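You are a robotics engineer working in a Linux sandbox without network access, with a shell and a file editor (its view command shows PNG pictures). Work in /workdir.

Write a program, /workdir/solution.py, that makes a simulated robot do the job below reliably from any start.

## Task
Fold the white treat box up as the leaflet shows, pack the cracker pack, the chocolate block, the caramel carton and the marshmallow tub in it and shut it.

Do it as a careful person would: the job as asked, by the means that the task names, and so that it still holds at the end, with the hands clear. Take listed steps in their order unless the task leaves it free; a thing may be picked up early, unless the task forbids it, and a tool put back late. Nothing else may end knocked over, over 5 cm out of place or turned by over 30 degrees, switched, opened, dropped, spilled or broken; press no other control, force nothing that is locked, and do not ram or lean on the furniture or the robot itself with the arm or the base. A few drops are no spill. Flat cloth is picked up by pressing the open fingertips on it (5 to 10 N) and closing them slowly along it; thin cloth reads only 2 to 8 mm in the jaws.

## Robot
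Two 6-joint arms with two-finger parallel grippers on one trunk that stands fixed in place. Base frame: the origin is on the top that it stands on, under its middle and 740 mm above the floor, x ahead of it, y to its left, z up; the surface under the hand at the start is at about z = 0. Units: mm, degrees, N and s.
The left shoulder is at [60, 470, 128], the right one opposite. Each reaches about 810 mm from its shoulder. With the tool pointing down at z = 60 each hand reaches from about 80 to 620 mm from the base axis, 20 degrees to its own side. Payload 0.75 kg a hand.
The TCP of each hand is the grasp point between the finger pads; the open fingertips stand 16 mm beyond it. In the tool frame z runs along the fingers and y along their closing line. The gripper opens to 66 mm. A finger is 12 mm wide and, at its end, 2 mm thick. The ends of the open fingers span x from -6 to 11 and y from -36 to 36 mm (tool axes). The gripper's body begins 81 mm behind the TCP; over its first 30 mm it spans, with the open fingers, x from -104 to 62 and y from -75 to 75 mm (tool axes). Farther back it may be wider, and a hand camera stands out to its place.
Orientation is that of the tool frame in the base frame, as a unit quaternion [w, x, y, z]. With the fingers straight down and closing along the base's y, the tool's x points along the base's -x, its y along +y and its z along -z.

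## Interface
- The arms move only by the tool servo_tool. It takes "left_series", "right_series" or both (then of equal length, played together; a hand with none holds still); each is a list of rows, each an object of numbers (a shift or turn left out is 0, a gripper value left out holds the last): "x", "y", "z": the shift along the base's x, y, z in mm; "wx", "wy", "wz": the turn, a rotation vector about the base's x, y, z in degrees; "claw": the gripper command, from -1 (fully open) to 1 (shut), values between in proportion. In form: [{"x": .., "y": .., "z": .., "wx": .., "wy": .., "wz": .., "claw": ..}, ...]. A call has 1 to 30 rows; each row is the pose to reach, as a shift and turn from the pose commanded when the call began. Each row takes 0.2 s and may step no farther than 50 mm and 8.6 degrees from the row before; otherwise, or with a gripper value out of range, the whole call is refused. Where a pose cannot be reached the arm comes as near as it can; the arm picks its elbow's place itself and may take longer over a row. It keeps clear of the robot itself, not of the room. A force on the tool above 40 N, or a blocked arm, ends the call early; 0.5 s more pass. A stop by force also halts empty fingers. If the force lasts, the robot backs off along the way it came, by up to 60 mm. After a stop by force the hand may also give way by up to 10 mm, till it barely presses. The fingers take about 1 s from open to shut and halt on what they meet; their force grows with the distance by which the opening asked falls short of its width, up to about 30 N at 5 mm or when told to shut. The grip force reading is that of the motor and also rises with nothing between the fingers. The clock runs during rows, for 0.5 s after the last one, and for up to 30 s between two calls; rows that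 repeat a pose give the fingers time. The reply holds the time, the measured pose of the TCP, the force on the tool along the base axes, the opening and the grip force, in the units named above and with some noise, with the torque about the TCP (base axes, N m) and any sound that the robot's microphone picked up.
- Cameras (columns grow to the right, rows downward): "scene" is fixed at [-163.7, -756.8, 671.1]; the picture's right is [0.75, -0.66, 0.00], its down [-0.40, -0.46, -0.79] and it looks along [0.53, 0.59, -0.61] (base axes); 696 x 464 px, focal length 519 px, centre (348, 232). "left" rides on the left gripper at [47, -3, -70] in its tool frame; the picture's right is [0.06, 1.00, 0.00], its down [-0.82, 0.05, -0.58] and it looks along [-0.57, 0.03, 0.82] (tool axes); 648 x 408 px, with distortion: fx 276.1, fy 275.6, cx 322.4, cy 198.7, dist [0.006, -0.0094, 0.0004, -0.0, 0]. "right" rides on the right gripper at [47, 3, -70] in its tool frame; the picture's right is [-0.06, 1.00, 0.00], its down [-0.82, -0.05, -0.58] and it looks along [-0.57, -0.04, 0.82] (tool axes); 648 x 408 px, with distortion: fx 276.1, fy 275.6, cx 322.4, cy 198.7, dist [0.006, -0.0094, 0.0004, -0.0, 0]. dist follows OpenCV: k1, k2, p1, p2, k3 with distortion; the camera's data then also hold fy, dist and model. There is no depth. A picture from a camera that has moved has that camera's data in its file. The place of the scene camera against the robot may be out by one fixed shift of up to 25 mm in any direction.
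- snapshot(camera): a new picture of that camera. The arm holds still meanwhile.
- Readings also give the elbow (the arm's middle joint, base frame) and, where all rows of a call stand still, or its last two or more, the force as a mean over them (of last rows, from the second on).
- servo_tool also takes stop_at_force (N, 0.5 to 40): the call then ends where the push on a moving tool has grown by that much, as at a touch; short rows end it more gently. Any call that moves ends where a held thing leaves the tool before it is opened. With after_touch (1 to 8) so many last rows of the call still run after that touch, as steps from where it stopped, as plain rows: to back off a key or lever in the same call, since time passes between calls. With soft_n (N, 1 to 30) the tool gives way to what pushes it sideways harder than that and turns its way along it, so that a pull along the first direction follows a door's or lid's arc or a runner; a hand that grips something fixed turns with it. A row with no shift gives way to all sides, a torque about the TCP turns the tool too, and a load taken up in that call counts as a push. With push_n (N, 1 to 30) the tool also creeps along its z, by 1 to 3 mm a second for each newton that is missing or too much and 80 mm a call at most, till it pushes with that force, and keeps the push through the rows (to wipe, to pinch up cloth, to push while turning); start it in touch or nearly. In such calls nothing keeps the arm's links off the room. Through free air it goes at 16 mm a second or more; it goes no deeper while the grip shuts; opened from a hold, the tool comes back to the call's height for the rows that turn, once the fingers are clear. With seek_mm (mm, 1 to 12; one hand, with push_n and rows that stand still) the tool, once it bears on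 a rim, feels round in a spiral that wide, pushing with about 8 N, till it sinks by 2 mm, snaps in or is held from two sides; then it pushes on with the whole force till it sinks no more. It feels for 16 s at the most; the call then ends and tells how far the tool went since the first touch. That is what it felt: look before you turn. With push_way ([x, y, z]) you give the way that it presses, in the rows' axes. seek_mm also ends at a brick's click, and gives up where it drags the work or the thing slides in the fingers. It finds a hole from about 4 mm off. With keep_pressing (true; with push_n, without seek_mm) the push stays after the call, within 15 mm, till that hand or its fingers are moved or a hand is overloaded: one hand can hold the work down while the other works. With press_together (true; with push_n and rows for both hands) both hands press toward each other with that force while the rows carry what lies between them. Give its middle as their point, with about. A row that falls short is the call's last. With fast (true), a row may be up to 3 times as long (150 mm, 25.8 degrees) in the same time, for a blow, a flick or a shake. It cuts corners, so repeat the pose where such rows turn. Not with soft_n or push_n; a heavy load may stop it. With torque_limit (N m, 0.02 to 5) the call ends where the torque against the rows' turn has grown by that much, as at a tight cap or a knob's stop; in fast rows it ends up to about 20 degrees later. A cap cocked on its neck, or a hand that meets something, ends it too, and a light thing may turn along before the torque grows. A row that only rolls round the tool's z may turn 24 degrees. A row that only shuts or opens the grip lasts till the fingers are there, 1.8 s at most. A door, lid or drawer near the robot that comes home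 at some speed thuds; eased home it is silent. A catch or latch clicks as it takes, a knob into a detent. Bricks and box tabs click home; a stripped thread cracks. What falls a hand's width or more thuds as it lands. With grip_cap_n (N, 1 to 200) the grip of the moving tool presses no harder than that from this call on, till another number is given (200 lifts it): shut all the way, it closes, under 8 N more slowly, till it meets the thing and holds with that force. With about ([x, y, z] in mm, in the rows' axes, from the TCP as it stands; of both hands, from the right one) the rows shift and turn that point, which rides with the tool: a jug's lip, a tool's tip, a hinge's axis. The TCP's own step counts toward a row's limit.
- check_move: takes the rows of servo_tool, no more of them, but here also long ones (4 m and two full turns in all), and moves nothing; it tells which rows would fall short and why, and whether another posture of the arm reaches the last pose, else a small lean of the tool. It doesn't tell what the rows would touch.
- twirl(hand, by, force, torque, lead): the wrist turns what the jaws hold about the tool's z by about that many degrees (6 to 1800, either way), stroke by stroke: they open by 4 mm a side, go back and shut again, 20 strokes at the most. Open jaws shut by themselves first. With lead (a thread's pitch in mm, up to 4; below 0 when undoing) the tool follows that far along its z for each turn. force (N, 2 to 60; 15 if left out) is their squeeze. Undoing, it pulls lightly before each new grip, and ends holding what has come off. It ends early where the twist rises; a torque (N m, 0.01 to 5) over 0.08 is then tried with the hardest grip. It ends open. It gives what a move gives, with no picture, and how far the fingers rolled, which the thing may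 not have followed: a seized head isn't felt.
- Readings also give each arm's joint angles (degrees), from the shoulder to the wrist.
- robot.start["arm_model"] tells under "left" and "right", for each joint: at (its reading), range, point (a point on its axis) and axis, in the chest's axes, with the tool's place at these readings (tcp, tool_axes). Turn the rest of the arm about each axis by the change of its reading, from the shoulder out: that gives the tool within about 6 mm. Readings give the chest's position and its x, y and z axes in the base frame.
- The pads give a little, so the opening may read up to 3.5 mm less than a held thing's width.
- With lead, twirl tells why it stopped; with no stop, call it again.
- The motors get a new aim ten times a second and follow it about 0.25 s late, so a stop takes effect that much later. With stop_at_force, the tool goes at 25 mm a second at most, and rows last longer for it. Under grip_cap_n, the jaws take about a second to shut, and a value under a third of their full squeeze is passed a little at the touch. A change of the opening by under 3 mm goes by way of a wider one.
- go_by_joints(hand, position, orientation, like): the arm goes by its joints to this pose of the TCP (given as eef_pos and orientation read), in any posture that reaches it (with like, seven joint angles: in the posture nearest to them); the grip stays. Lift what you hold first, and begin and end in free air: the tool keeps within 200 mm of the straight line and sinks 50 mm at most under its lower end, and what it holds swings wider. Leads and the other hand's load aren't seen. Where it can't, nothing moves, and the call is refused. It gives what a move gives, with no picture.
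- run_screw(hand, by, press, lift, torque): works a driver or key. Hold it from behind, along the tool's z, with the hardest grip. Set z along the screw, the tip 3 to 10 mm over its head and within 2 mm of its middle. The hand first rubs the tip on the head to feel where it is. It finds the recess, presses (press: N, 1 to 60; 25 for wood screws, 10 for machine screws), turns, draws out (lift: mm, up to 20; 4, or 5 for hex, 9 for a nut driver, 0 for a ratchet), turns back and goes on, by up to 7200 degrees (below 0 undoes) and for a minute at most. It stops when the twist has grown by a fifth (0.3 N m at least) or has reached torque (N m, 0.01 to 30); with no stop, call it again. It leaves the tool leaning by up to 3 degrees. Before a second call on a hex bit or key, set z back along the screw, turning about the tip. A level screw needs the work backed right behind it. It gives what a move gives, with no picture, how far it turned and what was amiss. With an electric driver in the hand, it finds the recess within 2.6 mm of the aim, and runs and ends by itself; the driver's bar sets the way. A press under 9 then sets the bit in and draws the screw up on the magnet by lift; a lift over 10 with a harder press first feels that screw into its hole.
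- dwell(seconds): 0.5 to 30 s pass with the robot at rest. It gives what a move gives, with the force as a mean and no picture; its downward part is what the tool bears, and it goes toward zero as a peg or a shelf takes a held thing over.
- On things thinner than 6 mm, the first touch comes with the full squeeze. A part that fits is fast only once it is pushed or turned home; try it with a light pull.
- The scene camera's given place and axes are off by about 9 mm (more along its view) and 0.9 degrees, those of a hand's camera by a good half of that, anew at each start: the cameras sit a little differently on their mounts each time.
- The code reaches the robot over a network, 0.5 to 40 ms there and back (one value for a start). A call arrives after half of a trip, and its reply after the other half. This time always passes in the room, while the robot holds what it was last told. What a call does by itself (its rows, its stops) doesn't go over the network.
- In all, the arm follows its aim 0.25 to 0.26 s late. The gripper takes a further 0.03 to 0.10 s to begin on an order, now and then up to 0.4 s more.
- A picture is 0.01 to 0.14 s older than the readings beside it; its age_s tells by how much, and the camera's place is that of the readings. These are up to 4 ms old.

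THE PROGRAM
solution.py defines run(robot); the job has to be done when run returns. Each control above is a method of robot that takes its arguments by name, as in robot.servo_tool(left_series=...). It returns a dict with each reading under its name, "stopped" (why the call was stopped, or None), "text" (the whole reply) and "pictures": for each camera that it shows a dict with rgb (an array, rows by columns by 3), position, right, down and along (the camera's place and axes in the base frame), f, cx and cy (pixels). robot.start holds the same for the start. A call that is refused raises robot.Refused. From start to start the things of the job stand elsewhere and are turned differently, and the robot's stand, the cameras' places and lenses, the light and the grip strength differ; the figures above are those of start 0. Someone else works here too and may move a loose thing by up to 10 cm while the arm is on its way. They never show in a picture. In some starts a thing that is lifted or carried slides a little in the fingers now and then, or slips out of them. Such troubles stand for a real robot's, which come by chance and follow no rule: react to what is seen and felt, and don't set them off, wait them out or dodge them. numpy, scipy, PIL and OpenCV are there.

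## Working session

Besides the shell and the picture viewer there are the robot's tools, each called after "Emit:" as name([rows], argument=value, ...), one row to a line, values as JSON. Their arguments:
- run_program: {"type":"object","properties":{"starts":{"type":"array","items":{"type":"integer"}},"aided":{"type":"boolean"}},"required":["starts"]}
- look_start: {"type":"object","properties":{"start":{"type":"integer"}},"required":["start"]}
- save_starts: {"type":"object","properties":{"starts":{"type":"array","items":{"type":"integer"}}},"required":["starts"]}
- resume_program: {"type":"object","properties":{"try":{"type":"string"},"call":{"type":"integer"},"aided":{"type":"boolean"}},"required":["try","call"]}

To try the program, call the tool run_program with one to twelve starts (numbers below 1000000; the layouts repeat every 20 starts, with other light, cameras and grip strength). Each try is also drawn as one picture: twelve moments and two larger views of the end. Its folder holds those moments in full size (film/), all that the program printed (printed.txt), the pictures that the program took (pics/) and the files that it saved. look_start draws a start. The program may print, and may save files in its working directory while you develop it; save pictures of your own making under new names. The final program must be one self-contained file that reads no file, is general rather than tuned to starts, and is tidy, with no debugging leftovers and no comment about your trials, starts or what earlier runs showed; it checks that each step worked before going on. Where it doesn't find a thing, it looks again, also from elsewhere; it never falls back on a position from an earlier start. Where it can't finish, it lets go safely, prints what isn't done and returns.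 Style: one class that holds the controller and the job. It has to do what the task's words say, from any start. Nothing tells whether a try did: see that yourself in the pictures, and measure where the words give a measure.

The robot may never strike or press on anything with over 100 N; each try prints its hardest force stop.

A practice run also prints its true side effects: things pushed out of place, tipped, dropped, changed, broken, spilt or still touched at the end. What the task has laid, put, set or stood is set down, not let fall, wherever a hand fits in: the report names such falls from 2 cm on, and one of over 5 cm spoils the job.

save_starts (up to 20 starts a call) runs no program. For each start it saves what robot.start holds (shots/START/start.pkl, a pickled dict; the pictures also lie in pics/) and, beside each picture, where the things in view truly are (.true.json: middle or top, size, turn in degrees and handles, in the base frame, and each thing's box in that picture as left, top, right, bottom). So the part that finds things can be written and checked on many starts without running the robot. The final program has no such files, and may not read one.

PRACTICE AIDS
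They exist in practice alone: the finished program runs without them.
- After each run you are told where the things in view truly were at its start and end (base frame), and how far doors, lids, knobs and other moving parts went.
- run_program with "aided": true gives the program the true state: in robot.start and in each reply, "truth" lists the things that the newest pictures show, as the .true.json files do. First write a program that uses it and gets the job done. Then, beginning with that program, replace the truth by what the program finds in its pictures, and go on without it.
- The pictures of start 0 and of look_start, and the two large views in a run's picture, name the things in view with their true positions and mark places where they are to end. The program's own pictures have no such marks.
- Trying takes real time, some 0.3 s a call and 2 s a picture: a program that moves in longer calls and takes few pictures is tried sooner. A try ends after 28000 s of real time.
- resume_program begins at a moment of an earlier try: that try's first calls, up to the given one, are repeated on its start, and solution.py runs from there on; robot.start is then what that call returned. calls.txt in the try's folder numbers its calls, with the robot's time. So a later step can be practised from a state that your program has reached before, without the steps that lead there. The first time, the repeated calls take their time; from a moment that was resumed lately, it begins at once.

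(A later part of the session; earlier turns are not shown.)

Emit:
run_program(starts=[364,368,374,366])

```text
start 364: the program ran to its end; ended at 1121 s after 554 calls; force stops 0; side effects: none; picture: runs/075_start364/film.png
truly, at the start (base frame, mm): white treat box middle [192.0, -269.0, 2.0], turned 177.0 degrees; cracker pack middle [263.0, 56.0, 15.0], turned -35.0 degrees; white treat box inside top [192.0, -271.0, 3.0], turned 177.0 degrees; chocolate block middle [392.0, -145.0, 10.0], turned -94.0 degrees; caramel carton middle [376.0, 75.0, 15.0], turned -71.0 degrees; marshmallow tub middle [463.0, 136.0, 18.0], turned 96.0 degrees; white treat box inner wall middle [201.0, -95.0, 2.0], turned to 0.0 degrees (shut 90.0, open 0.0); box leaflet middle [595.0, -262.0, 133.0], turned -92.0 degrees; white treat box left side middle [307.0, -275.0, 2.0], turned to 0.0 degrees (shut 90.0, open 0.0); white treat box wall top middle [200.0, -121.0, 2.0], turned to -0.0 degrees (shut 90.0, open 0.0); white treat box left front ear middle [314.0, -153.0, 2.0], turned to -0.0 degrees (shut 90.0, open 0.0); white treat box front wall middle [198.0, -149.0, 2.0], turned to -0.0 degrees (shut 90.0, open 0.0); white treat box left back ear middle [301.0, -395.0, 2.0], turned to 0.0 degrees (shut 90.0, open 0.0); white treat box right front ear middle [83.0, -141.0, 2.0], turned to -0.0 degrees (shut 90.0, open 0.0); white treat box back wall middle [186.0, -390.0, 2.0], turned to -0.0 degrees (shut 90.0, open 0.0); white treat box left lid wing middle [285.0, -514.0, 2.0], turned to 0.0 degrees (shut 90.0, open 0.0)
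truly, at the end (base frame, mm): white treat box middle [192.0, -269.0, 2.0], turned 177.0 degrees; cracker pack middle [104.0, 205.0, 15.0], turned -35.0 degrees; white treat box inside top [192.0, -271.0, 3.0], turned 177.0 degrees; chocolate block middle [573.0, 253.0, 10.0], turned -2.0 degrees; caramel carton middle [116.0, 299.0, 15.0], turned -72.0 degrees; marshmallow tub middle [464.0, 136.0, 18.0], turned 95.0 degrees; palm crown middle [230.0, 290.0, 13.0], turned -90.0 degrees; small trunk ring middle [210.0, 395.0, 8.0], turned -90.0 degrees; medium trunk ring middle [290.0, 395.0, 8.0], turned -90.0 degrees; white treat box left side middle [307.0, -275.0, 2.0], turned to 0.0 degrees (shut 90.0, open 0.0); white treat box left back ear middle [301.0, -395.0, 2.0], turned to 0.0 degrees (shut 90.0, open 0.0); white treat box back wall middle [186.0, -390.0, 2.0], turned to -0.0 degrees (shut 90.0, open 0.0); coconut collar middle [350.0, 290.0, 15.0], turned -90.0 degrees; large trunk ring middle [375.0, 395.0, 8.0], turned -90.0 degrees; small trunk ring middle [210.0, 480.0, 8.0], turned -90.0 degrees; medium trunk ring middle [290.0, 480.0, 8.0], turned -90.0 degrees
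truly, parts that move: white treat box inner wall turns from 90 (shut) to 0 (open) degrees: 0 at the start, 0 to 0 on the way, 0 at the end; white treat box left side turns from 90 (shut) to 0 (open) degrees: 0 at the start, 0 to 0 on the way, 0 at the end; white treat box wall top turns from 90 (shut) to 0 (open) degrees: -0 at the start, -0 to -0 on the way, -0 at the end; white treat box left front ear turns from 90 (shut) to 0 (open) degrees: -0 at the start, -0 to -0 on the way, -0 at the end; white treat box front wall turns from 90 (shut) to 0 (open) degrees: -0 at the start, -0 to -0 on the way, -0 at the end; white treat box left back ear turns from 90 (shut) to 0 (open) degrees: 0 at the start, 0 to 0 on the way, 0 at the end; white treat box right front ear turns from 90 (shut) to 0 (open) degrees: -0 at the start, -0 to -0 on the way, -0 at the end; white treat box back wall turns from 90 (shut) to 0 (open) degrees: -0 at the start, -0 to -0 on the way, -0 at the end
Not done: setting the treats aside, sliding the card to the middle, raising the far side, raising the near side, turning the far front ear in, turning the near front ear in, creasing the inner wall, rolling the front wall over the ears, pressing the tabs home, making room for the lid, turning the far back ear in, turning the near back ear in, creasing the far wing, creasing the near wing, creasing the flap, raising the back wall, packing the treats, shutting the lid

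start 368: the program ran to its end; ended at 2431 s after 1274 calls; force stops 4, the hardest at 44 N; side effects: none; picture: runs/075_start368/film.png
truly, at the start (base frame, mm): white treat box middle [236.0, -295.0, 2.0], turned 151.0 degrees; cracker pack middle [85.0, -80.0, 15.0], turned -73.0 degrees; white treat box inside top [235.0, -296.0, 3.0], turned 151.0 degrees; chocolate block middle [109.0, 115.0, 10.0], turned -125.0 degrees; caramel carton middle [377.0, 129.0, 15.0], turned -163.0 degrees; marshmallow tub middle [244.0, 28.0, 18.0], turned -115.0 degrees; white treat box left side middle [337.0, -351.0, 2.0], turned to 0.0 degrees (shut 90.0, open 0.0); white treat box inner wall middle [321.0, -142.0, 2.0], turned to 0.0 degrees (shut 90.0, open 0.0); white treat box left back ear middle [279.0, -456.0, 2.0], turned to 0.0 degrees (shut 90.0, open 0.0); white treat box right front ear middle [195.0, -132.0, 2.0], turned to -0.0 degrees (shut 90.0, open 0.0); white treat box wall top middle [308.0, -165.0, 2.0], turned to -0.0 degrees (shut 90.0, open 0.0); white treat box back wall middle [178.0, -400.0, 2.0], turned to -0.0 degrees (shut 90.0, open 0.0); white treat box front wall middle [295.0, -189.0, 2.0], turned to -0.0 degrees (shut 90.0, open 0.0); white treat box left front ear middle [397.0, -244.0, 2.0], turned to -0.0 degrees (shut 90.0, open 0.0); box leaflet middle [546.0, -262.0, 133.0], turned -90.0 degrees; white treat box left lid wing middle [213.0, -556.0, 2.0], turned to 0.0 degrees (shut 90.0, open 0.0)
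truly, at the end (base frame, mm): white treat box inside top [295.0, 76.0, 3.0], turned 180.0 degrees; coconut collar middle [300.0, 290.0, 15.0], turned -90.0 degrees; medium trunk ring middle [240.0, 395.0, 8.0], turned -90.0 degrees; palm crown middle [180.0, 290.0, 13.0], turned -90.0 degrees; white treat box wall top middle [295.0, 171.0, 50.0], turned to 89.5 degrees (shut 90.0, open 0.0); large trunk ring middle [325.0, 395.0, 8.0], turned -90.0 degrees; small trunk ring middle [160.0, 395.0, 8.0], turned -90.0 degrees; top shoot middle [410.0, 327.0, 29.0], turned -90.0 degrees; white treat box front wall middle [295.0, 175.0, 26.0], turned to 89.4 degrees (shut 90.0, open 0.0); small coconut middle [410.0, 379.0, 21.0], turned -90.0 degrees; white treat box inner wall middle [295.0, 168.0, 26.0], turned to 89.7 degrees (shut 90.0, open 0.0); white treat box lid flap middle [295.0, 164.0, 23.0], turned to 87.2 degrees (shut 90.0, open 0.0); medium trunk ring middle [240.0, 480.0, 8.0], turned -90.0 degrees; small coconut middle [410.0, 431.0, 21.0], turned -90.0 degrees; large trunk ring middle [325.0, 480.0, 8.0], turned -90.0 degrees; coconut holder middle [410.0, 405.0, 7.0], turned -90.0 degrees
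truly, parts that move: white treat box left side turns from 90 (shut) to 0 (open) degrees: 0 at the start, 0 to 151.3 on the way, 89.6 at the end; white treat box inner wall turns from 90 (shut) to 0 (open) degrees: 0 at the start, -0.5 to 109.1 on the way, 89.7 at the end; white treat box left back ear turns from 90 (shut) to 0 (open) degrees: 0 at the start, -42.9 to 172 on the way, 93.7 at the end; white treat box right front ear turns from 90 (shut) to 0 (open) degrees: -0 at the start, -27.3 to 172 on the way, 89.6 at the end; white treat box wall top turns from 90 (shut) to 0 (open) degrees: -0 at the start, -0.6 to 97.6 on the way, 89.5 at the end; white treat box back wall turns from 90 (shut) to 0 (open) degrees: -0 at the start, -0.6 to 90.5 on the way, 89.2 at the end; white treat box front wall turns from 90 (shut) to 0 (open) degrees: -0 at the start, -0.2 to 89.8 on the way, 89.4 at the end; white treat box left front ear turns from 90 (shut) to 0 (open) degrees: -0 at the start, -42.9 to 172 on the way, 89.6 at the end
Starting the step anew: stopped in row 7 (right hand): the force on the tool passed its limit at 43 N (the readings are from after the stop); the commanded pose is now the measured one
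Starting the step anew: stopped in row 3 (left hand): the force on the tool passed its limit at 40 N (the readings are from after the stop); the commanded pose is now the measured one
Starting the step anew: stopped in row 4 (left hand): the force on the tool passed its limit at 40 N (the readings are from after the stop); the commanded pose is now the measured one
Starting the step anew: stopped in row 7 (left hand): the force on the tool passed its limit at 44 N (the readings are from after the stop); the commanded pose is now the measured one
Starting the step anew: the cracker pack is no longer under the hand

start 374: the program ran to its end; ended at 2496 s after 1275 calls; force stops 0; side effects: none; picture: runs/075_start374/film.png
truly, at the start (base frame, mm): white treat box middle [300.0, -170.0, 2.0], turned 145.0 degrees; cracker pack middle [188.0, 26.0, 15.0], turned -46.0 degrees; white treat box inside top [299.0, -171.0, 3.0], turned 145.0 degrees; chocolate block middle [356.0, 96.0, 10.0], turned -133.0 degrees; caramel carton middle [194.0, 218.0, 15.0], turned 3.0 degrees; marshmallow tub middle [499.0, 60.0, 18.0], turned -171.0 degrees; white treat box left side middle [395.0, -236.0, 2.0], turned to 0.0 degrees (shut 90.0, open 0.0); white treat box left front ear middle [465.0, -136.0, 2.0], turned to -0.0 degrees (shut 90.0, open 0.0); white treat box front wall middle [370.0, -71.0, 2.0], turned to -0.0 degrees (shut 90.0, open 0.0); white treat box left back ear middle [325.0, -334.0, 2.0], turned to 0.0 degrees (shut 90.0, open 0.0); white treat box right front ear middle [277.0, -3.0, 2.0], turned to -0.0 degrees (shut 90.0, open 0.0); box leaflet middle [594.0, -227.0, 133.0], turned -93.0 degrees; white treat box back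 wall middle [231.0, -268.0, 2.0], turned to -0.0 degrees (shut 90.0, open 0.0); white treat box wall top middle [386.0, -49.0, 2.0], turned to -0.0 degrees (shut 90.0, open 0.0); white treat box inner wall middle [401.0, -27.0, 2.0], turned to 0.0 degrees (shut 90.0, open 0.0); white treat box right side middle [206.0, -103.0, 2.0], turned to 0.0 degrees (shut 90.0, open 0.0)
truly, at the end (base frame, mm): white treat box inside top [297.0, 77.0, 3.0], turned -179.0 degrees; palm crown middle [230.0, 390.0, 13.0], turned -90.0 degrees; white treat box wall top middle [295.0, 172.0, 50.0], turned to 88.6 degrees (shut 90.0, open 0.0); coconut collar middle [350.0, 390.0, 15.0], turned -90.0 degrees; white treat box front wall middle [295.0, 176.0, 26.0], turned to 89.4 degrees (shut 90.0, open 0.0); white treat box inner wall middle [295.0, 169.0, 26.0], turned to 90.5 degrees (shut 90.0, open 0.0); white treat box lid flap middle [295.0, 164.0, 23.0], turned to 86.1 degrees (shut 90.0, open 0.0); medium trunk ring middle [290.0, 495.0, 8.0], turned -90.0 degrees; small trunk ring middle [210.0, 495.0, 8.0], turned -90.0 degrees; large trunk ring middle [375.0, 495.0, 8.0], turned -90.0 degrees; top shoot middle [460.0, 427.0, 29.0], turned -90.0 degrees; white treat box lid middle [297.0, 73.0, 46.0], turned to 93.7 degrees (shut 90.0, open 0.0); white treat box right side middle [206.0, 77.0, 26.0], turned to 89.5 degrees (shut 90.0, open 0.0); small coconut middle [460.0, 479.0, 21.0], turned -90.0 degrees; white treat box right lid wing middle [210.0, 73.0, 27.0], turned to 89.2 degrees (shut 90.0, open 0.0); medium trunk ring middle [290.0, 580.0, 8.0], turned -90.0 degrees
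truly, parts that move: white treat box left side turns from 90 (shut) to 0 (open) degrees: 0 at the start, 0 to 149.1 on the way, 89.5 at the end; white treat box left front ear turns from 90 (shut) to 0 (open) degrees: -0 at the start, -28.6 to 172 on the way, 89.6 at the end; white treat box front wall turns from 90 (shut) to 0 (open) degrees: -0 at the start, -0.2 to 90 on the way, 89.4 at the end; white treat box left back ear turns from 90 (shut) to 0 (open) degrees: 0 at the start, -28.7 to 172 on the way, 90.6 at the end; white treat box right front ear turns from 90 (shut) to 0 (open) degrees: -0 at the start, -25.4 to 172 on the way, 89.6 at the end; white treat box back wall turns from 90 (shut) to 0 (open) degrees: -0 at the start, -0.5 to 90.6 on the way, 88.3 at the end; white treat box wall top turns from 90 (shut) to 0 (open) degrees: -0 at the start, -0.9 to 97.2 on the way, 88.6 at the end; white treat box inner wall turns from 90 (shut) to 0 (open) degrees: 0 at the start, 0 to 109 on the way, 90.5 at the end
Starting the step anew: the inner wall does not pass over the ears
Starting the step anew: the inner wall does not pass over the ears

start 366: the program ran to its end; ended at 2972 s after 1493 calls; force stops 1, the hardest at 40 N; side effects: none; picture: runs/075_start366/film.png
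truly, at the start (base frame, mm): white treat box middle [268.0, -225.0, 2.0], turned 159.0 degrees; cracker pack middle [148.0, 14.0, 15.0], turned 56.0 degrees; white treat box inside top [267.0, -227.0, 3.0], turned 159.0 degrees; chocolate block middle [424.0, 17.0, 10.0], turned -103.0 degrees; caramel carton middle [378.0, 173.0, 15.0], turned 74.0 degrees; marshmallow tub middle [520.0, 128.0, 18.0], turned 55.0 degrees; white treat box left side middle [375.0, -267.0, 2.0], turned to 0.0 degrees (shut 90.0, open 0.0); white treat box inner wall middle [331.0, -62.0, 2.0], turned to 0.0 degrees (shut 90.0, open 0.0); white treat box wall top middle [322.0, -87.0, 2.0], turned to -0.0 degrees (shut 90.0, open 0.0); white treat box left front ear middle [420.0, -153.0, 2.0], turned to -0.0 degrees (shut 90.0, open 0.0); white treat box left back ear middle [331.0, -379.0, 2.0], turned to 0.0 degrees (shut 90.0, open 0.0); white treat box front wall middle [312.0, -113.0, 2.0], turned to -0.0 degrees (shut 90.0, open 0.0); white treat box back wall middle [224.0, -338.0, 2.0], turned to -0.0 degrees (shut 90.0, open 0.0); box leaflet middle [592.0, -226.0, 133.0], turned -90.0 degrees; white treat box right front ear middle [205.0, -69.0, 2.0], turned to -0.0 degrees (shut 90.0, open 0.0); white treat box right side middle [160.0, -183.0, 2.0], turned to 0.0 degrees (shut 90.0, open 0.0)
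truly, at the end (base frame, mm): palm crown middle [230.0, 340.0, 13.0], turned -90.0 degrees; white treat box wall top middle [307.0, 179.0, 50.0], turned to 85.2 degrees (shut 90.0, open 0.0); coconut collar middle [350.0, 340.0, 15.0], turned -90.0 degrees; medium trunk ring middle [290.0, 445.0, 8.0], turned -90.0 degrees; small trunk ring middle [210.0, 445.0, 8.0], turned -90.0 degrees; white treat box front wall middle [307.0, 183.0, 26.0], turned to 89.4 degrees (shut 90.0, open 0.0); white treat box inner wall middle [307.0, 176.0, 26.0], turned to 93.9 degrees (shut 90.0, open 0.0); white treat box lid flap middle [308.0, 171.0, 23.0], turned to 86.4 degrees (shut 90.0, open 0.0); large trunk ring middle [375.0, 445.0, 8.0], turned -90.0 degrees; top shoot middle [460.0, 377.0, 29.0], turned -90.0 degrees; medium trunk ring middle [290.0, 530.0, 8.0], turned -90.0 degrees; small trunk ring middle [210.0, 530.0, 8.0], turned -90.0 degrees; small coconut middle [460.0, 429.0, 21.0], turned -90.0 degrees; white treat box lid middle [311.0, 80.0, 46.0], turned to 93.5 degrees (shut 90.0, open 0.0); large trunk ring middle [375.0, 530.0, 8.0], turned -90.0 degrees; white treat box right side middle [219.0, 83.0, 26.0], turned to 89.5 degrees (shut 90.0, open 0.0)
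truly, parts that move: white treat box left side turns from 90 (shut) to 0 (open) degrees: 0 at the start, 0 to 150.4 on the way, 89.5 at the end; white treat box inner wall turns from 90 (shut) to 0 (open) degrees: 0 at the start, -0.1 to 109.8 on the way, 93.9 at the end; white treat box wall top turns from 90 (shut) to 0 (open) degrees: -0 at the start, -0.7 to 91.8 on the way, 85.2 at the end; white treat box left front ear turns from 90 (shut) to 0 (open) degrees: -0 at the start, -35.2 to 172 on the way, 89.6 at the end; white treat box left back ear turns from 90 (shut) to 0 (open) degrees: 0 at the start, -35.3 to 172 on the way, 90.9 at the end; white treat box front wall turns from 90 (shut) to 0 (open) degrees: -0 at the start, -0.2 to 91.2 on the way, 89.4 at the end; white treat box back wall turns from 90 (shut) to 0 (open) degrees: -0 at the start, -0.2 to 90.5 on the way, 88.5 at the end; white treat box right front ear turns from 90 (shut) to 0 (open) degrees: -0 at the start, -32.1 to 172 on the way, 89.6 at the end
Starting the step anew: the chocolate block is no longer under the hand
Starting the step anew: the caramel carton is no longer under the hand
Starting the step anew: the inner wall does not pass over the ears
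Starting the step anew: the inner wall does not pass over the ears
Starting the step anew: the inner wall does not pass over the ears
Starting the step anew: the inner wall does not pass over the ears
Starting the step anew: stopped in row 11 (right hand): the force on the tool passed its limit at 40 N (the readings are from after the stop); the commanded pose is now the measured one
```

```bash
cd /workdir/runs/075_start364; sed -n '520,545p' calls.txt | cut -c1-220; ls pics | tail -12; cat ../../src/replay.py | head -30
```

```text
520 1059.4 s servo_tool
521 1060.1 s servo_tool
522 1060.2 s snapshot
523 1061.8 s servo_tool
524 1061.8 s snapshot
525 1068.0 s servo_tool
526 1068.0 s snapshot
527 1069.8 s servo_tool
528 1069.9 s snapshot
529 1075.1 s servo_tool
530 1075.1 s snapshot
531 1077.0 s servo_tool
532 1077.0 s snapshot
533 1082.2 s servo_tool
534 1082.2 s snapshot
535 1085.3 s servo_tool
536 1085.3 s snapshot
537 1087.1 s servo_tool
538 1087.2 s snapshot
539 1095.0 s servo_tool
540 1095.7 s servo_tool
541 1095.7 s snapshot
542 1097.3 s servo_tool
543 1097.3 s snapshot
544 1103.5 s servo_tool
545 1103.5 s snapshot
594_left.json
594_left.png
597_left.json
597_left.png
599_left.json
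599_left.png
601_left.json
601_left.png
603_left.json
603_left.png
605_left.json
605_left.png
# feeds a logged try to the current solution (open loop), to catch Python errors
import sys,pickle,glob,os,cv2
sys.path.insert(0,'/workdir'); d=glob.glob(f'/workdir/runs/{sys.argv[1]}*')[0]; os.chdir('/workdir/tmp'); import solution as S
L=pickle.load(open(d+'/log.pkl','rb')); F=sorted(glob.glob(d+'/pics/*.png'),key=lambda f:int(os.path.basename(f).split('_')[0])); sn=[l for l in L if l['tag']=='snap']
for l,f in zip(sn,F[len(F)-len(sn):]): l['file']=f
class R:
    Refused=KeyboardInterrupt; start=L[0]; i=0
    def nxt(s,tag):
        s.i+=1; l=L[s.i]; assert l['tag']==tag,('diverged',s.i)
        for p in l['pictures'].values(): p['rgb']=cv2.imread(l['file'])[...,::-1]
        return l
    def servo_tool(s,**k): return s.nxt('move')
    def snapshot(s,**k): return s.nxt('snap')
    def dwell(s,**k): return s.nxt('dwell')
S.run(R()); print(open('out.txt').read())
```

```bash
cd /workdir/runs/075_start364; tail -10 calls.txt | tr '\n' ';'; python - <<'E'
import cv2,glob,numpy as np,json
f=sorted(glob.glob('pics/*.png'))[-6:]
for x in f: print(x,np.round(json.load(open(x[:-3]+'json'))['position']))
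ims=[cv2.resize(cv2.imread(x),(454,286)) for x in f]
cv2.imwrite('/workdir/tmp/a.png',np.vstack([np.hstack(ims[k:k+3]) for k in range(0,6,3)]))
E
```

```text
545 1103.5 s snapshot;546 1105.3 s servo_tool;547 1105.3 s snapshot;548 1110.0 s servo_tool;549 1110.1 s snapshot;550 1111.8 s servo_tool;551 1111.8 s snapshot;552 1116.9 s servo_tool;553 1117.0 s snapshot;554 1121.0 s servo_tool;pics/594_left.png [603. 257. 187.]
pics/597_left.png [102. 338. 210.]
pics/599_left.png [101. 336. 183.]
pics/601_left.png [420. 171. 201.]
pics/603_left.png [421. 170. 176.]
pics/605_left.png [-23. 300. 181.]
```

View /workdir/tmp/a.png

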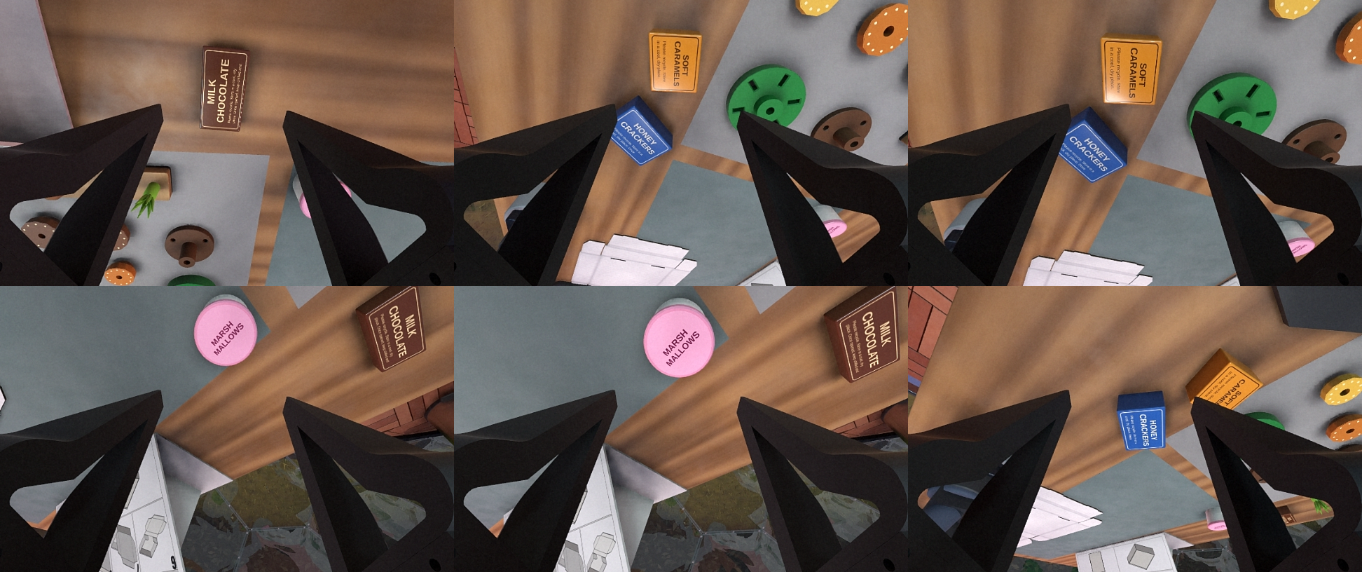

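```bash
cd /workdir; ls -ld --time-style=full-iso src_075 runs/075*/calls.txt runs/075_start366/pics/0{00,1}*_right.png | awk '{print $7,$9}' | head -8; cd src; python - <<'E'
from ed import *
f='d_treats.py'
between(f,'    def glance','    def take','''    def glance(self, hand, tip, tool):
        """Looks down on a place; False if a treat has been moved there since it was last seen."""
        self.travel(hand, tip + 90 * UP, tool, over=85)
        view = self.look(hand)
        for name, pose in self.treats.items():
            score, seen = self.match_treat(view, name, tip, 110)
            if score > .42 and norm((seen - tip)[:2]) < 80 and norm((seen - pose)[:2]) > 15:
                self.treats[name] = seen
                if norm((self.find_treat(name) - pose)[:2]) > 15:
                    return False
        return True

''')
sub(f,'''        self.travel(hand, tip + 60 * UP, tool, over=85)
''','''        self.stand_by(OTHER[hand])
        self.travel(hand, tip + 60 * UP, tool, over=85)
''')
E
cat x7.py; cat st.py; cd ../runs/075_start366; awk '{print $1,$2,substr($4,1,2)}' calls.txt | sed -n '660,860p' | awk '$3=="sn"{printf "%s ",$1}'
```

```text
00:00:00.000000000 runs/075_start364/calls.txt
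00:00:00.000000000 runs/075_start366/calls.txt
00:00:00.000000000 runs/075_start366/pics/000_right.png
00:00:00.000000000 runs/075_start366/pics/012_right.png
00:00:00.000000000 runs/075_start366/pics/014_right.png
00:00:00.000000000 runs/075_start366/pics/017_right.png
00:00:00.000000000 runs/075_start366/pics/019_right.png
00:00:00.000000000 runs/075_start368/calls.txt
def tell(j,tag):
    r=j.robot; p,T=j.pose(LEFT); f=(p-T[:,1]*j.opening(LEFT)/2-placed(r.box+j.shift,NO_FORCE))@rot(z=j.box[2])
    print('%s %.0f/%.0f/%.0f(%.0f,%.0f)F%.0f,%.0f w%.0f s%.0f'%(tag,r.ang('front wall'),r.ang('wall top'),r.ang('inner wall'),f[1],f[2],*j.reading['left_force'][1:],j.opening(LEFT),r.ang('far side')),end='; ',file=r.out,flush=True)
Dev.tell=tell
def experiment(j):
    j.lane=150,400; j.roll_front(); j.pinch_front(); j.let_go(); tell(j,'end')
import sys,pickle,glob
L=pickle.load(open(glob.glob(f'/workdir/runs/{sys.argv[1]}*/log.pkl')[0],'rb'))
l=[l for l in L if l['n']==int(sys.argv[2])][-1]
open('/workdir/src/state.py','w').write('STATE=%r\n'%l['state'].hex())
664 666 668 670 672 674 684 686 688 697 699 701 703 705 707 727 729 731 744 746 748 761 763 765 778 780 782 803 805 807 809 811 813 820 822 824 826 828 830 832 834 836 839 841 845 847 849 
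```

```bash
cd /workdir; cp -r src src_oldorder; cd src; python - <<'E'
from ed import *
f='f_fold.py'
sub(f,'''    def hold(self, hand, x, y, tool, force, z=CARD):
        """Holds the card down with the open fingertips."""
        z += 6 * abs(tool[2, 0])
        self.travel(hand, *self.at(x, y, z + 25, tool)[:2])
''','''    def hold(self, hand, x, y, tool, force, z=CARD, opening=OPEN):
        """Holds the card down with both fingertips."""
        z += 6 * abs(tool[2, 0])
        self.travel(hand, *self.at(x, y, z + 25, tool, opening)[:3])
''')
sub(f,'''        tools, ways = {LEFT: rot(x=-18)''','''        if self.angles["back wall"] > 5:
            spots = dict(reversed(spots.items()))
        tools, ways = {LEFT: rot(x=-18)''')
sub(f,'''        crease, out = vec(*crease, CARD), vec(*out, 0)

        def at(tilt, span, inset, press=0., opening=OPEN, z=0., pull=0.):
            turn = rot(*(tilt * np.cross(out, UP)))
            return self.at(*(crease - inset * out + turn @ out * span / 2 + z * UP), turn @ tool,
                           opening, -press * UP - pull * out)
''','''        crease, out = vec(*crease, CARD), vec(*out, 0)
        lid_slope = self.angles["back wall"] * (crease[1] < BACK[1])

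        def at(tilt, span, inset, press=0., opening=OPEN, z=0., pull=0.):
            turn, risen = rot(*(tilt * np.cross(out, UP))), rot(x=-np.interp(z, (10, 20), (0, lid_slope)))
            tip = crease - inset * out + turn @ out * span / 2 + z * UP
            return self.at(*(BACK + risen @ (tip - BACK)), risen @ turn @ tool, opening,
                           -press * UP - pull * out)
''')
sub(f,"for z in (65, 25, 10)))","for z in (65, 20, 10)))")
sub(f,"for z in (60, 10)))","for z in (60, 20, 10)))")
sub(f,"inset - 8, z=15)","inset - 8, z=20)")
sub(f,'''        self.locate(RIGHT, *crease, tool, name)
''','''        risen = max(0, BACK[1] - crease[1]) * sin(self.angles["back wall"])
        self.locate(RIGHT, *crease, tool, name, height=75 + risen)
''')
sub(f,"rot(x=35) @ ACROSS[RIGHT], 20)","rot(x=35) @ ACROSS[RIGHT], 20, opening=20)")
sub(f,"(101, 103, 102, 98)","(103, 103, 102, 98)")
sub(f,"max(23, .36 * bend - 15.6)","max(28, .36 * bend - 15.6)")
between(f,'    def raise_back','    def astride(self, turn','''    def lift_lid(self):
        """Runs a fingertip in under the flap and lifts the lid so far that it stays off the table."""
        def under_flap(angle, reach, z):
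            finger = BACK + rot(x=-angle) @ vec(0, -reach, z)
            return self.at(*(finger + ray(38) * OPEN / 2), rot(x=38) @ DOWN, OPEN)

        self.travel(RIGHT, *under_flap(0, 295, 40)[:2])
        self.approach(RIGHT, under_flap(0, 292, 9), under_flap(0, 281, 9))
        self.move(RIGHT, under_flap(0, 276, 4), under_flap(0, 262, 4),
                  *(under_flap(angle, 253, 3) for angle in range(2, 58, 5)), step=9, settle=0)
        self.move(RIGHT, *(under_flap(angle, 253, 3) for angle in range(50, 5, -6)),
                  under_flap(8, 345, 3))

    def raise_back(self):
        """Creases the back wall upright. It springs back part of the way, till the lid is shut."""
        self.locate(LEFT, 0, 70, ACROSS[LEFT], "back wall", height=100)
        if self.angles["back wall"] > 15:
            return True
        if not self.slide(LID_PLACE, 30):
            self.hold(LEFT, 0, 35, rot(x=-15) @ ACROSS[LEFT], 12)
            if self.angles["back wall"] <= 8:
                self.lift_lid()
            self.reach_under_lid()
            self.swing_back_wall(range(10, 91, 5), 1.5)
            self.swing_back_wall(range(85, 14, -5), 0)
            self.move(RIGHT, self.at(0, -400, 60))
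            self.let_go()
        return False

''')
sub(f,"self.at(0, -370, 15, rot(x=35)","self.at(0, -390, 15, rot(x=35)")
between(f,'''        for flank in FLANK:
            yield (f"turning the {flank} front ear''','''        yield "packing''','''        for flank, end in product(FLANK, ("back", "front")):
            yield (f"turning the {flank} {end} ear in", 8, self.fold_ear, f"{flank} {end} ear",
                   BODY_PLACE + ASIDE[flank])
        yield "prying up the inner wall", 10, self.crease_inner_wall
        yield "rolling the front wall over the ears", 12, self.lock_front
        yield "pressing the tabs home", 5, self.press_tabs
        yield "making room for the lid", 8, self.clear_work_space
        yield "prying up the flap", 12, self.fold, "flap", DOWN, LID_PLACE + ASIDE["near"], 16, 62
        yield "raising the back wall", 6, self.raise_back
        for flank in FLANK:
            yield (f"folding the {flank} wing in", 25, self.fold, flank + " wing", ACROSS[RIGHT],
                   LID_PLACE + ASIDE[flank], 88, 176)
        yield "folding the flap in", 25, self.fold, "flap", DOWN, LID_PLACE + ASIDE["near"], 58, 110
        yield "raising the back wall again", 6, self.raise_back
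''')
f='e_track.py'
sub(f,'''        loose = set(panels)
''','''        if panels and PANELS[panels[0]][0] == "lid" and self.angles["back wall"]:
            self.fit_box(views, ("back wall",), doubt)
        loose = set(panels)
''')
sub('dbg.py',"""        r=s.robot
        if r.box is not None: r.snapshot(camera='scene')
""","""        r=s.robot
        if getattr(s,'inner',0): return super().fit_box(views,panels,doubt)
        if r.box is not None: r.snapshot(camera='scene')
""")
sub('dbg.py',"ok=super().fit_box(views,panels,doubt); P=list(panels)+['inner wall']*('wall top' in panels)","s.inner=1; ok=super().fit_box(views,panels,doubt); s.inner=0; P=list(panels)+['inner wall']*('wall top' in panels); Q=P+['back wall']*(len(P)==1 and PANELS[P[0]][0]=='lid')")
sub('dbg.py',"for n in P if abs(s.angles[n]-r.ang(n))>(4 if len(P)<2 else 15)]","for n in Q if abs(s.angles[n]-r.ang(n))>(5 if len(P)<2 else 15) and r.ang(n)>-5]")
sub('dbg.py',"s.angles.update({n:r.ang(n) for n in P})","s.angles.update({n:r.ang(n) for n in Q})")
sub('dryfix.py',"{'back wall':40}","{'back wall':20}")
sub('dryfix.py',"D.holding=","_pf=D.pinch_front\ndef _pf2(s): _pf(s); s.heard='click click'\nD.pinch_front=_pf2\nD.holding=")
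E
./mk.sh x2.py; (timeout 500 python dry.py 1 > /tmp/d0.txt 2>&1 & timeout 500 python dry.py 3 > /tmp/d1.txt 2>&1; wait); cut -c1-600 /tmp/d0.txt /tmp/d1.txt | tail -30; tail -25 ../tmp/1/out.txt | cut -c1-60 | tr '\n' ';'
```

```text
1 raising far side:z=5; raising near side:z=12; turning far back ear in:gap=10; turning far back ear in:leaf=4; turning far front ear in:leaf=6; turning near back ear in:gap=10; folding far wing in:z=10; folding near wing in:z=15;
dry done
3 raising far side:z=5; raising near side:z=12; turning far back ear in:gap=10; turning near back ear in:gap=10; folding far wing in:z=10; folding near wing in:z=15;
dry done
0 #ffc survey;56 #ft survey;86 #sta l l l;173 #sctm slide;229 #rfs;294 #rns;358 #tfbei;382 #tffei;407 #tnbei;432 #tnfei;457 #puiw;475 #rfwoe;513 #pth;524 #mrfl;541 #puf slide;580 #rbw;611 #ffwi slide;697 #fnwi slide;782 #ffi;817 #rbwa;824 #pt l l l l;977 #sl;1014 DONE t=0;
```

```bash
cd /workdir/src; python - <<'E'
from ed import *
sub('f_fold.py','''        if not self.slide(place, 25):
            self.hold(OTHER''','''        if not self.slide(place, 20):
            self.hold(OTHER''')
open('x9.py','w').write("CHEAT=1\ndef experiment(j): j.play('wall again')\n")
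E
./mk.sh x9.py
```

```text
(no output)
```

Emit:
run_program(starts=[366,364,361], aided=true)

```text
start 366: the program ran to its end; ended at 2050 s after 1005 calls; force stops 0; side effects: none; picture: runs/076_start366/film.png
truly, at the start (base frame, mm): white treat box middle [268.0, -225.0, 2.0], turned 159.0 degrees; cracker pack middle [148.0, 14.0, 15.0], turned 56.0 degrees; white treat box inside top [267.0, -227.0, 3.0], turned 159.0 degrees; chocolate block middle [424.0, 17.0, 10.0], turned -103.0 degrees; caramel carton middle [378.0, 173.0, 15.0], turned 74.0 degrees; marshmallow tub middle [520.0, 128.0, 18.0], turned 55.0 degrees; white treat box left side middle [375.0, -267.0, 2.0], turned to 0.0 degrees (shut 90.0, open 0.0); white treat box inner wall middle [331.0, -62.0, 2.0], turned to 0.0 degrees (shut 90.0, open 0.0); white treat box wall top middle [322.0, -87.0, 2.0], turned to -0.0 degrees (shut 90.0, open 0.0); white treat box left front ear middle [420.0, -153.0, 2.0], turned to -0.0 degrees (shut 90.0, open 0.0); white treat box left back ear middle [331.0, -379.0, 2.0], turned to 0.0 degrees (shut 90.0, open 0.0); white treat box front wall middle [312.0, -113.0, 2.0], turned to -0.0 degrees (shut 90.0, open 0.0); white treat box back wall middle [224.0, -338.0, 2.0], turned to -0.0 degrees (shut 90.0, open 0.0); box leaflet middle [592.0, -226.0, 133.0], turned -90.0 degrees; white treat box right front ear middle [205.0, -69.0, 2.0], turned to -0.0 degrees (shut 90.0, open 0.0); white treat box right side middle [160.0, -183.0, 2.0], turned to 0.0 degrees (shut 90.0, open 0.0)
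truly, at the end (base frame, mm): white treat box middle [268.0, -225.0, 2.0], turned 159.0 degrees; cracker pack middle [94.0, 191.0, 15.0], turned 56.0 degrees; white treat box inside top [267.0, -227.0, 3.0], turned 159.0 degrees; chocolate block middle [492.0, 41.0, 10.0], turned -111.0 degrees; caramel carton middle [378.0, 173.0, 15.0], turned 74.0 degrees; marshmallow tub middle [520.0, 128.0, 18.0], turned 55.0 degrees; palm crown middle [230.0, 340.0, 13.0], turned -90.0 degrees; white treat box right side middle [160.0, -183.0, 2.0], turned to 0.0 degrees (shut 90.0, open 0.0); coconut collar middle [350.0, 340.0, 15.0], turned -90.0 degrees; white treat box right back ear middle [116.0, -295.0, 2.0], turned to 0.0 degrees (shut 90.0, open 0.0); medium trunk ring middle [290.0, 445.0, 8.0], turned -90.0 degrees; small trunk ring middle [210.0, 445.0, 8.0], turned -90.0 degrees; white treat box back wall middle [224.0, -338.0, 2.0], turned to -0.0 degrees (shut 90.0, open 0.0); white treat box right front ear middle [205.0, -69.0, 2.0], turned to -0.0 degrees (shut 90.0, open 0.0); white treat box front wall middle [312.0, -113.0, 2.0], turned to -0.0 degrees (shut 90.0, open 0.0); large trunk ring middle [375.0, 445.0, 8.0], turned -90.0 degrees
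truly, parts that move: white treat box left side turns from 90 (shut) to 0 (open) degrees: 0 at the start, 0 to 0 on the way, 0 at the end; white treat box inner wall turns from 90 (shut) to 0 (open) degrees: 0 at the start, 0 to 0 on the way, 0 at the end; white treat box wall top turns from 90 (shut) to 0 (open) degrees: -0 at the start, -0 to -0 on the way, -0 at the end; white treat box left front ear turns from 90 (shut) to 0 (open) degrees: -0 at the start, -0 to -0 on the way, -0 at the end; white treat box left back ear turns from 90 (shut) to 0 (open) degrees: 0 at the start, 0 to 0 on the way, 0 at the end; white treat box front wall turns from 90 (shut) to 0 (open) degrees: -0 at the start, -0 to -0 on the way, -0 at the end; white treat box back wall turns from 90 (shut) to 0 (open) degrees: -0 at the start, -0 to -0 on the way, -0 at the end; white treat box right front ear turns from 90 (shut) to 0 (open) degrees: -0 at the start, -0 to -0 on the way, -0 at the end

start 364: the program ran to its end; ended at 1853 s after 952 calls; force stops 0; side effects: none; picture: runs/076_start364/film.png
truly, at the start (base frame, mm): white treat box middle [192.0, -269.0, 2.0], turned 177.0 degrees; cracker pack middle [263.0, 56.0, 15.0], turned -35.0 degrees; white treat box inside top [192.0, -271.0, 3.0], turned 177.0 degrees; chocolate block middle [392.0, -145.0, 10.0], turned -94.0 degrees; caramel carton middle [376.0, 75.0, 15.0], turned -71.0 degrees; marshmallow tub middle [463.0, 136.0, 18.0], turned 96.0 degrees; white treat box inner wall middle [201.0, -95.0, 2.0], turned to 0.0 degrees (shut 90.0, open 0.0); box leaflet middle [595.0, -262.0, 133.0], turned -92.0 degrees; white treat box left side middle [307.0, -275.0, 2.0], turned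 to 0.0 degrees (shut 90.0, open 0.0); white treat box wall top middle [200.0, -121.0, 2.0], turned to -0.0 degrees (shut 90.0, open 0.0); white treat box left front ear middle [314.0, -153.0, 2.0], turned to -0.0 degrees (shut 90.0, open 0.0); white treat box front wall middle [198.0, -149.0, 2.0], turned to -0.0 degrees (shut 90.0, open 0.0); white treat box left back ear middle [301.0, -395.0, 2.0], turned to 0.0 degrees (shut 90.0, open 0.0); white treat box right front ear middle [83.0, -141.0, 2.0], turned to -0.0 degrees (shut 90.0, open 0.0); white treat box back wall middle [186.0, -390.0, 2.0], turned to -0.0 degrees (shut 90.0, open 0.0); white treat box left lid wing middle [285.0, -514.0, 2.0], turned to 0.0 degrees (shut 90.0, open 0.0)
truly, at the end (base frame, mm): white treat box middle [289.0, 81.0, 2.0], turned -180.0 degrees; cracker pack middle [105.0, 204.0, 15.0], turned -35.0 degrees; white treat box inside top [289.0, 79.0, 3.0], turned -180.0 degrees; chocolate block middle [574.0, 253.0, 10.0], turned -2.0 degrees; caramel carton middle [91.0, 298.0, 15.0], turned -71.0 degrees; marshmallow tub middle [414.0, 241.0, 18.0], turned 97.0 degrees; white treat box wall top middle [289.0, 175.0, 50.0], turned to 88.6 degrees (shut 90.0, open 0.0); white treat box inner wall middle [289.0, 171.0, 26.0], turned to 90.6 degrees (shut 90.0, open 0.0); white treat box front wall middle [289.0, 178.0, 26.0], turned to 89.4 degrees (shut 90.0, open 0.0); white treat box lid middle [290.0, -155.0, 4.0], turned to 2.0 degrees (shut 90.0, open 0.0); white treat box right side middle [197.0, 81.0, 26.0], turned to 89.1 degrees (shut 90.0, open 0.0); white treat box back wall middle [290.0, -40.0, 2.0], turned to -0.3 degrees (shut 90.0, open 0.0); white treat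 box right front ear middle [226.0, 174.0, 26.0], turned to 89.6 degrees (shut 90.0, open 0.0); white treat box left side middle [381.0, 81.0, 26.0], turned to 89.1 degrees (shut 90.0, open 0.0); white treat box right back ear middle [225.0, -12.0, 26.0], turned to 90.6 degrees (shut 90.0, open 0.0); white treat box left front ear middle [352.0, 175.0, 26.0], turned to 89.6 degrees (shut 90.0, open 0.0)
truly, parts that move: white treat box inner wall turns from 90 (shut) to 0 (open) degrees: 0 at the start, 0 to 110.2 on the way, 90.6 at the end; white treat box left side turns from 90 (shut) to 0 (open) degrees: 0 at the start, 0 to 150.3 on the way, 89.1 at the end; white treat box wall top turns from 90 (shut) to 0 (open) degrees: -0 at the start, -1.8 to 90.8 on the way, 88.6 at the end; white treat box left front ear turns from 90 (shut) to 0 (open) degrees: -0 at the start, -33 to 172 on the way, 89.6 at the end; white treat box front wall turns from 90 (shut) to 0 (open) degrees: -0 at the start, -0.2 to 90.3 on the way, 89.4 at the end; white treat box left back ear turns from 90 (shut) to 0 (open) degrees: 0 at the start, -33.2 to 172 on the way, 74.1 at the end; white treat box right front ear turns from 90 (shut) to 0 (open) degrees: -0 at the start, -27.3 to 172 on the way, 89.6 at the end; white treat box back wall turns from 90 (shut) to 0 (open) degrees: -0 at the start, -2.6 to 12.3 on the way, -0.3 at the end

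start 361: the program ran to its end; ended at 1783 s after 920 calls; force stops 0; side effects: none; picture: runs/076_start361/film.png
truly, at the start (base frame, mm): white treat box middle [153.0, -191.0, 2.0], turned 170.0 degrees; cracker pack middle [220.0, 80.0, 15.0], turned -123.0 degrees; white treat box inside top [153.0, -192.0, 3.0], turned 170.0 degrees; chocolate block middle [247.0, 212.0, 10.0], turned 99.0 degrees; caramel carton middle [362.0, 268.0, 15.0], turned -88.0 degrees; marshmallow tub middle [360.0, -4.0, 18.0], turned -44.0 degrees; white treat box left front ear middle [288.0, -90.0, 2.0], turned to -0.0 degrees (shut 90.0, open 0.0); box leaflet middle [532.0, -169.0, 133.0], turned -89.0 degrees; white treat box left side middle [267.0, -211.0, 2.0], turned to 0.0 degrees (shut 90.0, open 0.0); white treat box wall top middle [179.0, -45.0, 2.0], turned to -0.0 degrees (shut 90.0, open 0.0); white treat box inner wall middle [184.0, -18.0, 2.0], turned to 0.0 degrees (shut 90.0, open 0.0); coconut collar middle [300.0, 390.0, 15.0], turned -90.0 degrees; white treat box front wall middle [174.0, -72.0, 2.0], turned to -0.0 degrees (shut 90.0, open 0.0); top shoot middle [410.0, 427.0, 29.0], turned -90.0 degrees; small coconut middle [410.0, 479.0, 21.0], turned -90.0 degrees; large trunk ring middle [325.0, 495.0, 8.0], turned -90.0 degrees
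truly, at the end (base frame, mm): white treat box middle [299.0, 85.0, 2.0], turned -179.0 degrees; cracker pack middle [148.0, 230.0, 15.0], turned -124.0 degrees; white treat box inside top [299.0, 83.0, 3.0], turned -179.0 degrees; caramel carton middle [362.0, 268.0, 15.0], turned -88.0 degrees; marshmallow tub middle [510.0, 172.0, 18.0], turned -75.0 degrees; white treat box wall top middle [297.0, 178.0, 50.0], turned to 88.9 degrees (shut 90.0, open 0.0); white treat box lid flap middle [306.0, -237.0, 78.0], turned to 61.6 degrees (shut 90.0, open 0.0); white treat box inner wall middle [298.0, 175.0, 26.0], turned to 90.3 degrees (shut 90.0, open 0.0); white treat box front wall middle [297.0, 182.0, 26.0], turned to 89.4 degrees (shut 90.0, open 0.0); white treat box left front ear middle [360.0, 180.0, 26.0], turned to 89.6 degrees (shut 90.0, open 0.0); white treat box right side middle [208.0, 83.0, 26.0], turned to 89.1 degrees (shut 90.0, open 0.0); white treat box left side middle [391.0, 87.0, 26.0], turned to 89.1 degrees (shut 90.0, open 0.0); white treat box right back ear middle [236.0, -9.0, 26.0], turned to 90.5 degrees (shut 90.0, open 0.0); white treat box left back ear middle [367.0, -14.0, 26.0], turned to 75.3 degrees (shut 90.0, open 0.0); white treat box back wall middle [302.0, -36.0, 2.0], turned to -0.0 degrees (shut 90.0, open 0.0); white treat box lid middle [304.0, -147.0, 30.0], turned to 18.2 degrees (shut 90.0, open 0.0)
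truly, parts that move: white treat box left front ear turns from 90 (shut) to 0 (open) degrees: -0 at the start, -25.9 to 172 on the way, 89.6 at the end; white treat box left side turns from 90 (shut) to 0 (open) degrees: 0 at the start, 0 to 148.1 on the way, 89.1 at the end; white treat box wall top turns from 90 (shut) to 0 (open) degrees: -0 at the start, -2.8 to 93.9 on the way, 88.9 at the end; white treat box inner wall turns from 90 (shut) to 0 (open) degrees: 0 at the start, 0 to 109.7 on the way, 90.3 at the end; white treat box front wall turns from 90 (shut) to 0 (open) degrees: -0 at the start, -0.2 to 90.3 on the way, 89.4 at the end; white treat box left back ear turns from 90 (shut) to 0 (open) degrees: 0 at the start, -26.1 to 172 on the way, 75.3 at the end; white treat box left lid wing turns from 90 (shut) to 0 (open) degrees: 0 at the start, -1.3 to 4.6 on the way, 1 at the end; white treat box back wall turns from 90 (shut) to 0 (open) degrees: -0 at the start, -3.1 to 13.1 on the way, -0 at the end
```

```bash
cd /workdir/runs; for d in 076*; do echo $d; grep -v "left the tool\|cal True" $d/out.txt | tail -n +3 | cut -c1-330; done
```

```text
076_start361
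87 #sta l(cr63,1) l(ch54,1) l(ma70,1)
180 #sctm | slide |
238 #rfs | |LS12 |LS25 |LS40 slide | |LS70 |LS80 |LS84
359 #rns | slide | |RS14 |RS32 |RS70 |RS80 |RS85
463 #tfbei | slide | |LS81 LBE93
508 #tffei | |LFE93
535 #tnbei | slide | |RS82 RBE92
581 #tnfei | |RS84 RFE91
608 #puiw | slide | | |IW25
663 #rfwoe | |LS89 RS89 FW90 WT76 IW103 WT~102/76
713 !  click, click WT89 IW90
703 #pth |
715 #mrfl
732 #puf | slide | |
776 #rbw | |LID40 FL38 BW~31/-0 |LID24 BW~18/-0 | BW~18/-0 | BW~19/-0 slide |LID2
920 FAILED
076_start364
89 #sta l(cr68,1) r(ch62,0) l(ch66,1) l(ca59,2) l(ma76,0)
230 #sctm | slide | slide |
300 #rfs | slide | |LS14 |LS30 |LS67 |LS79 |LS84
405 #rns | slide | |RS14 |RS32 |RS68 |RS79 |RS83 RS~73/83
509 #tfbei | slide | |LS81 LBE92
554 #tffei | |LFE91
581 #tnbei | slide | |RS81 LFE87 RBE92
627 #tnfei | |LS84 RFE90 LBE72
654 #puiw | |IW14
676 #rfwoe | |LS89 RS89 LFE90 FW90 WT79 IW100 IW~84/100
726 !  click, click WT89 IW90
716 #pth |
728 #mrfl
745 #puf | slide | |FL17 |FL31
803 #rbw | |LID19 FL57 BW~14/-0 |LID22 FL62 BW~16/-0 |FL66 BW~16/-0 |FL69 BW~15/-0 !923 stopped in row 4 (right hand): the held thing left |BW-0 ERR[  2 -51   0] share0.32 | BW~25/-0 slide
952 FAILED
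076_start366
90 #sta l(cr66,1) l(ch2,18) !123 the chocolate block is no longer under the hand survey survey !167 the chocolate block is not to be seen survey survey !205 the chocolate block is not to be seen survey survey !247 the chocolate block is not to be seen survey survey !285 the chocolate block is not to be seen survey survey !323 th
1005 FAILED
```

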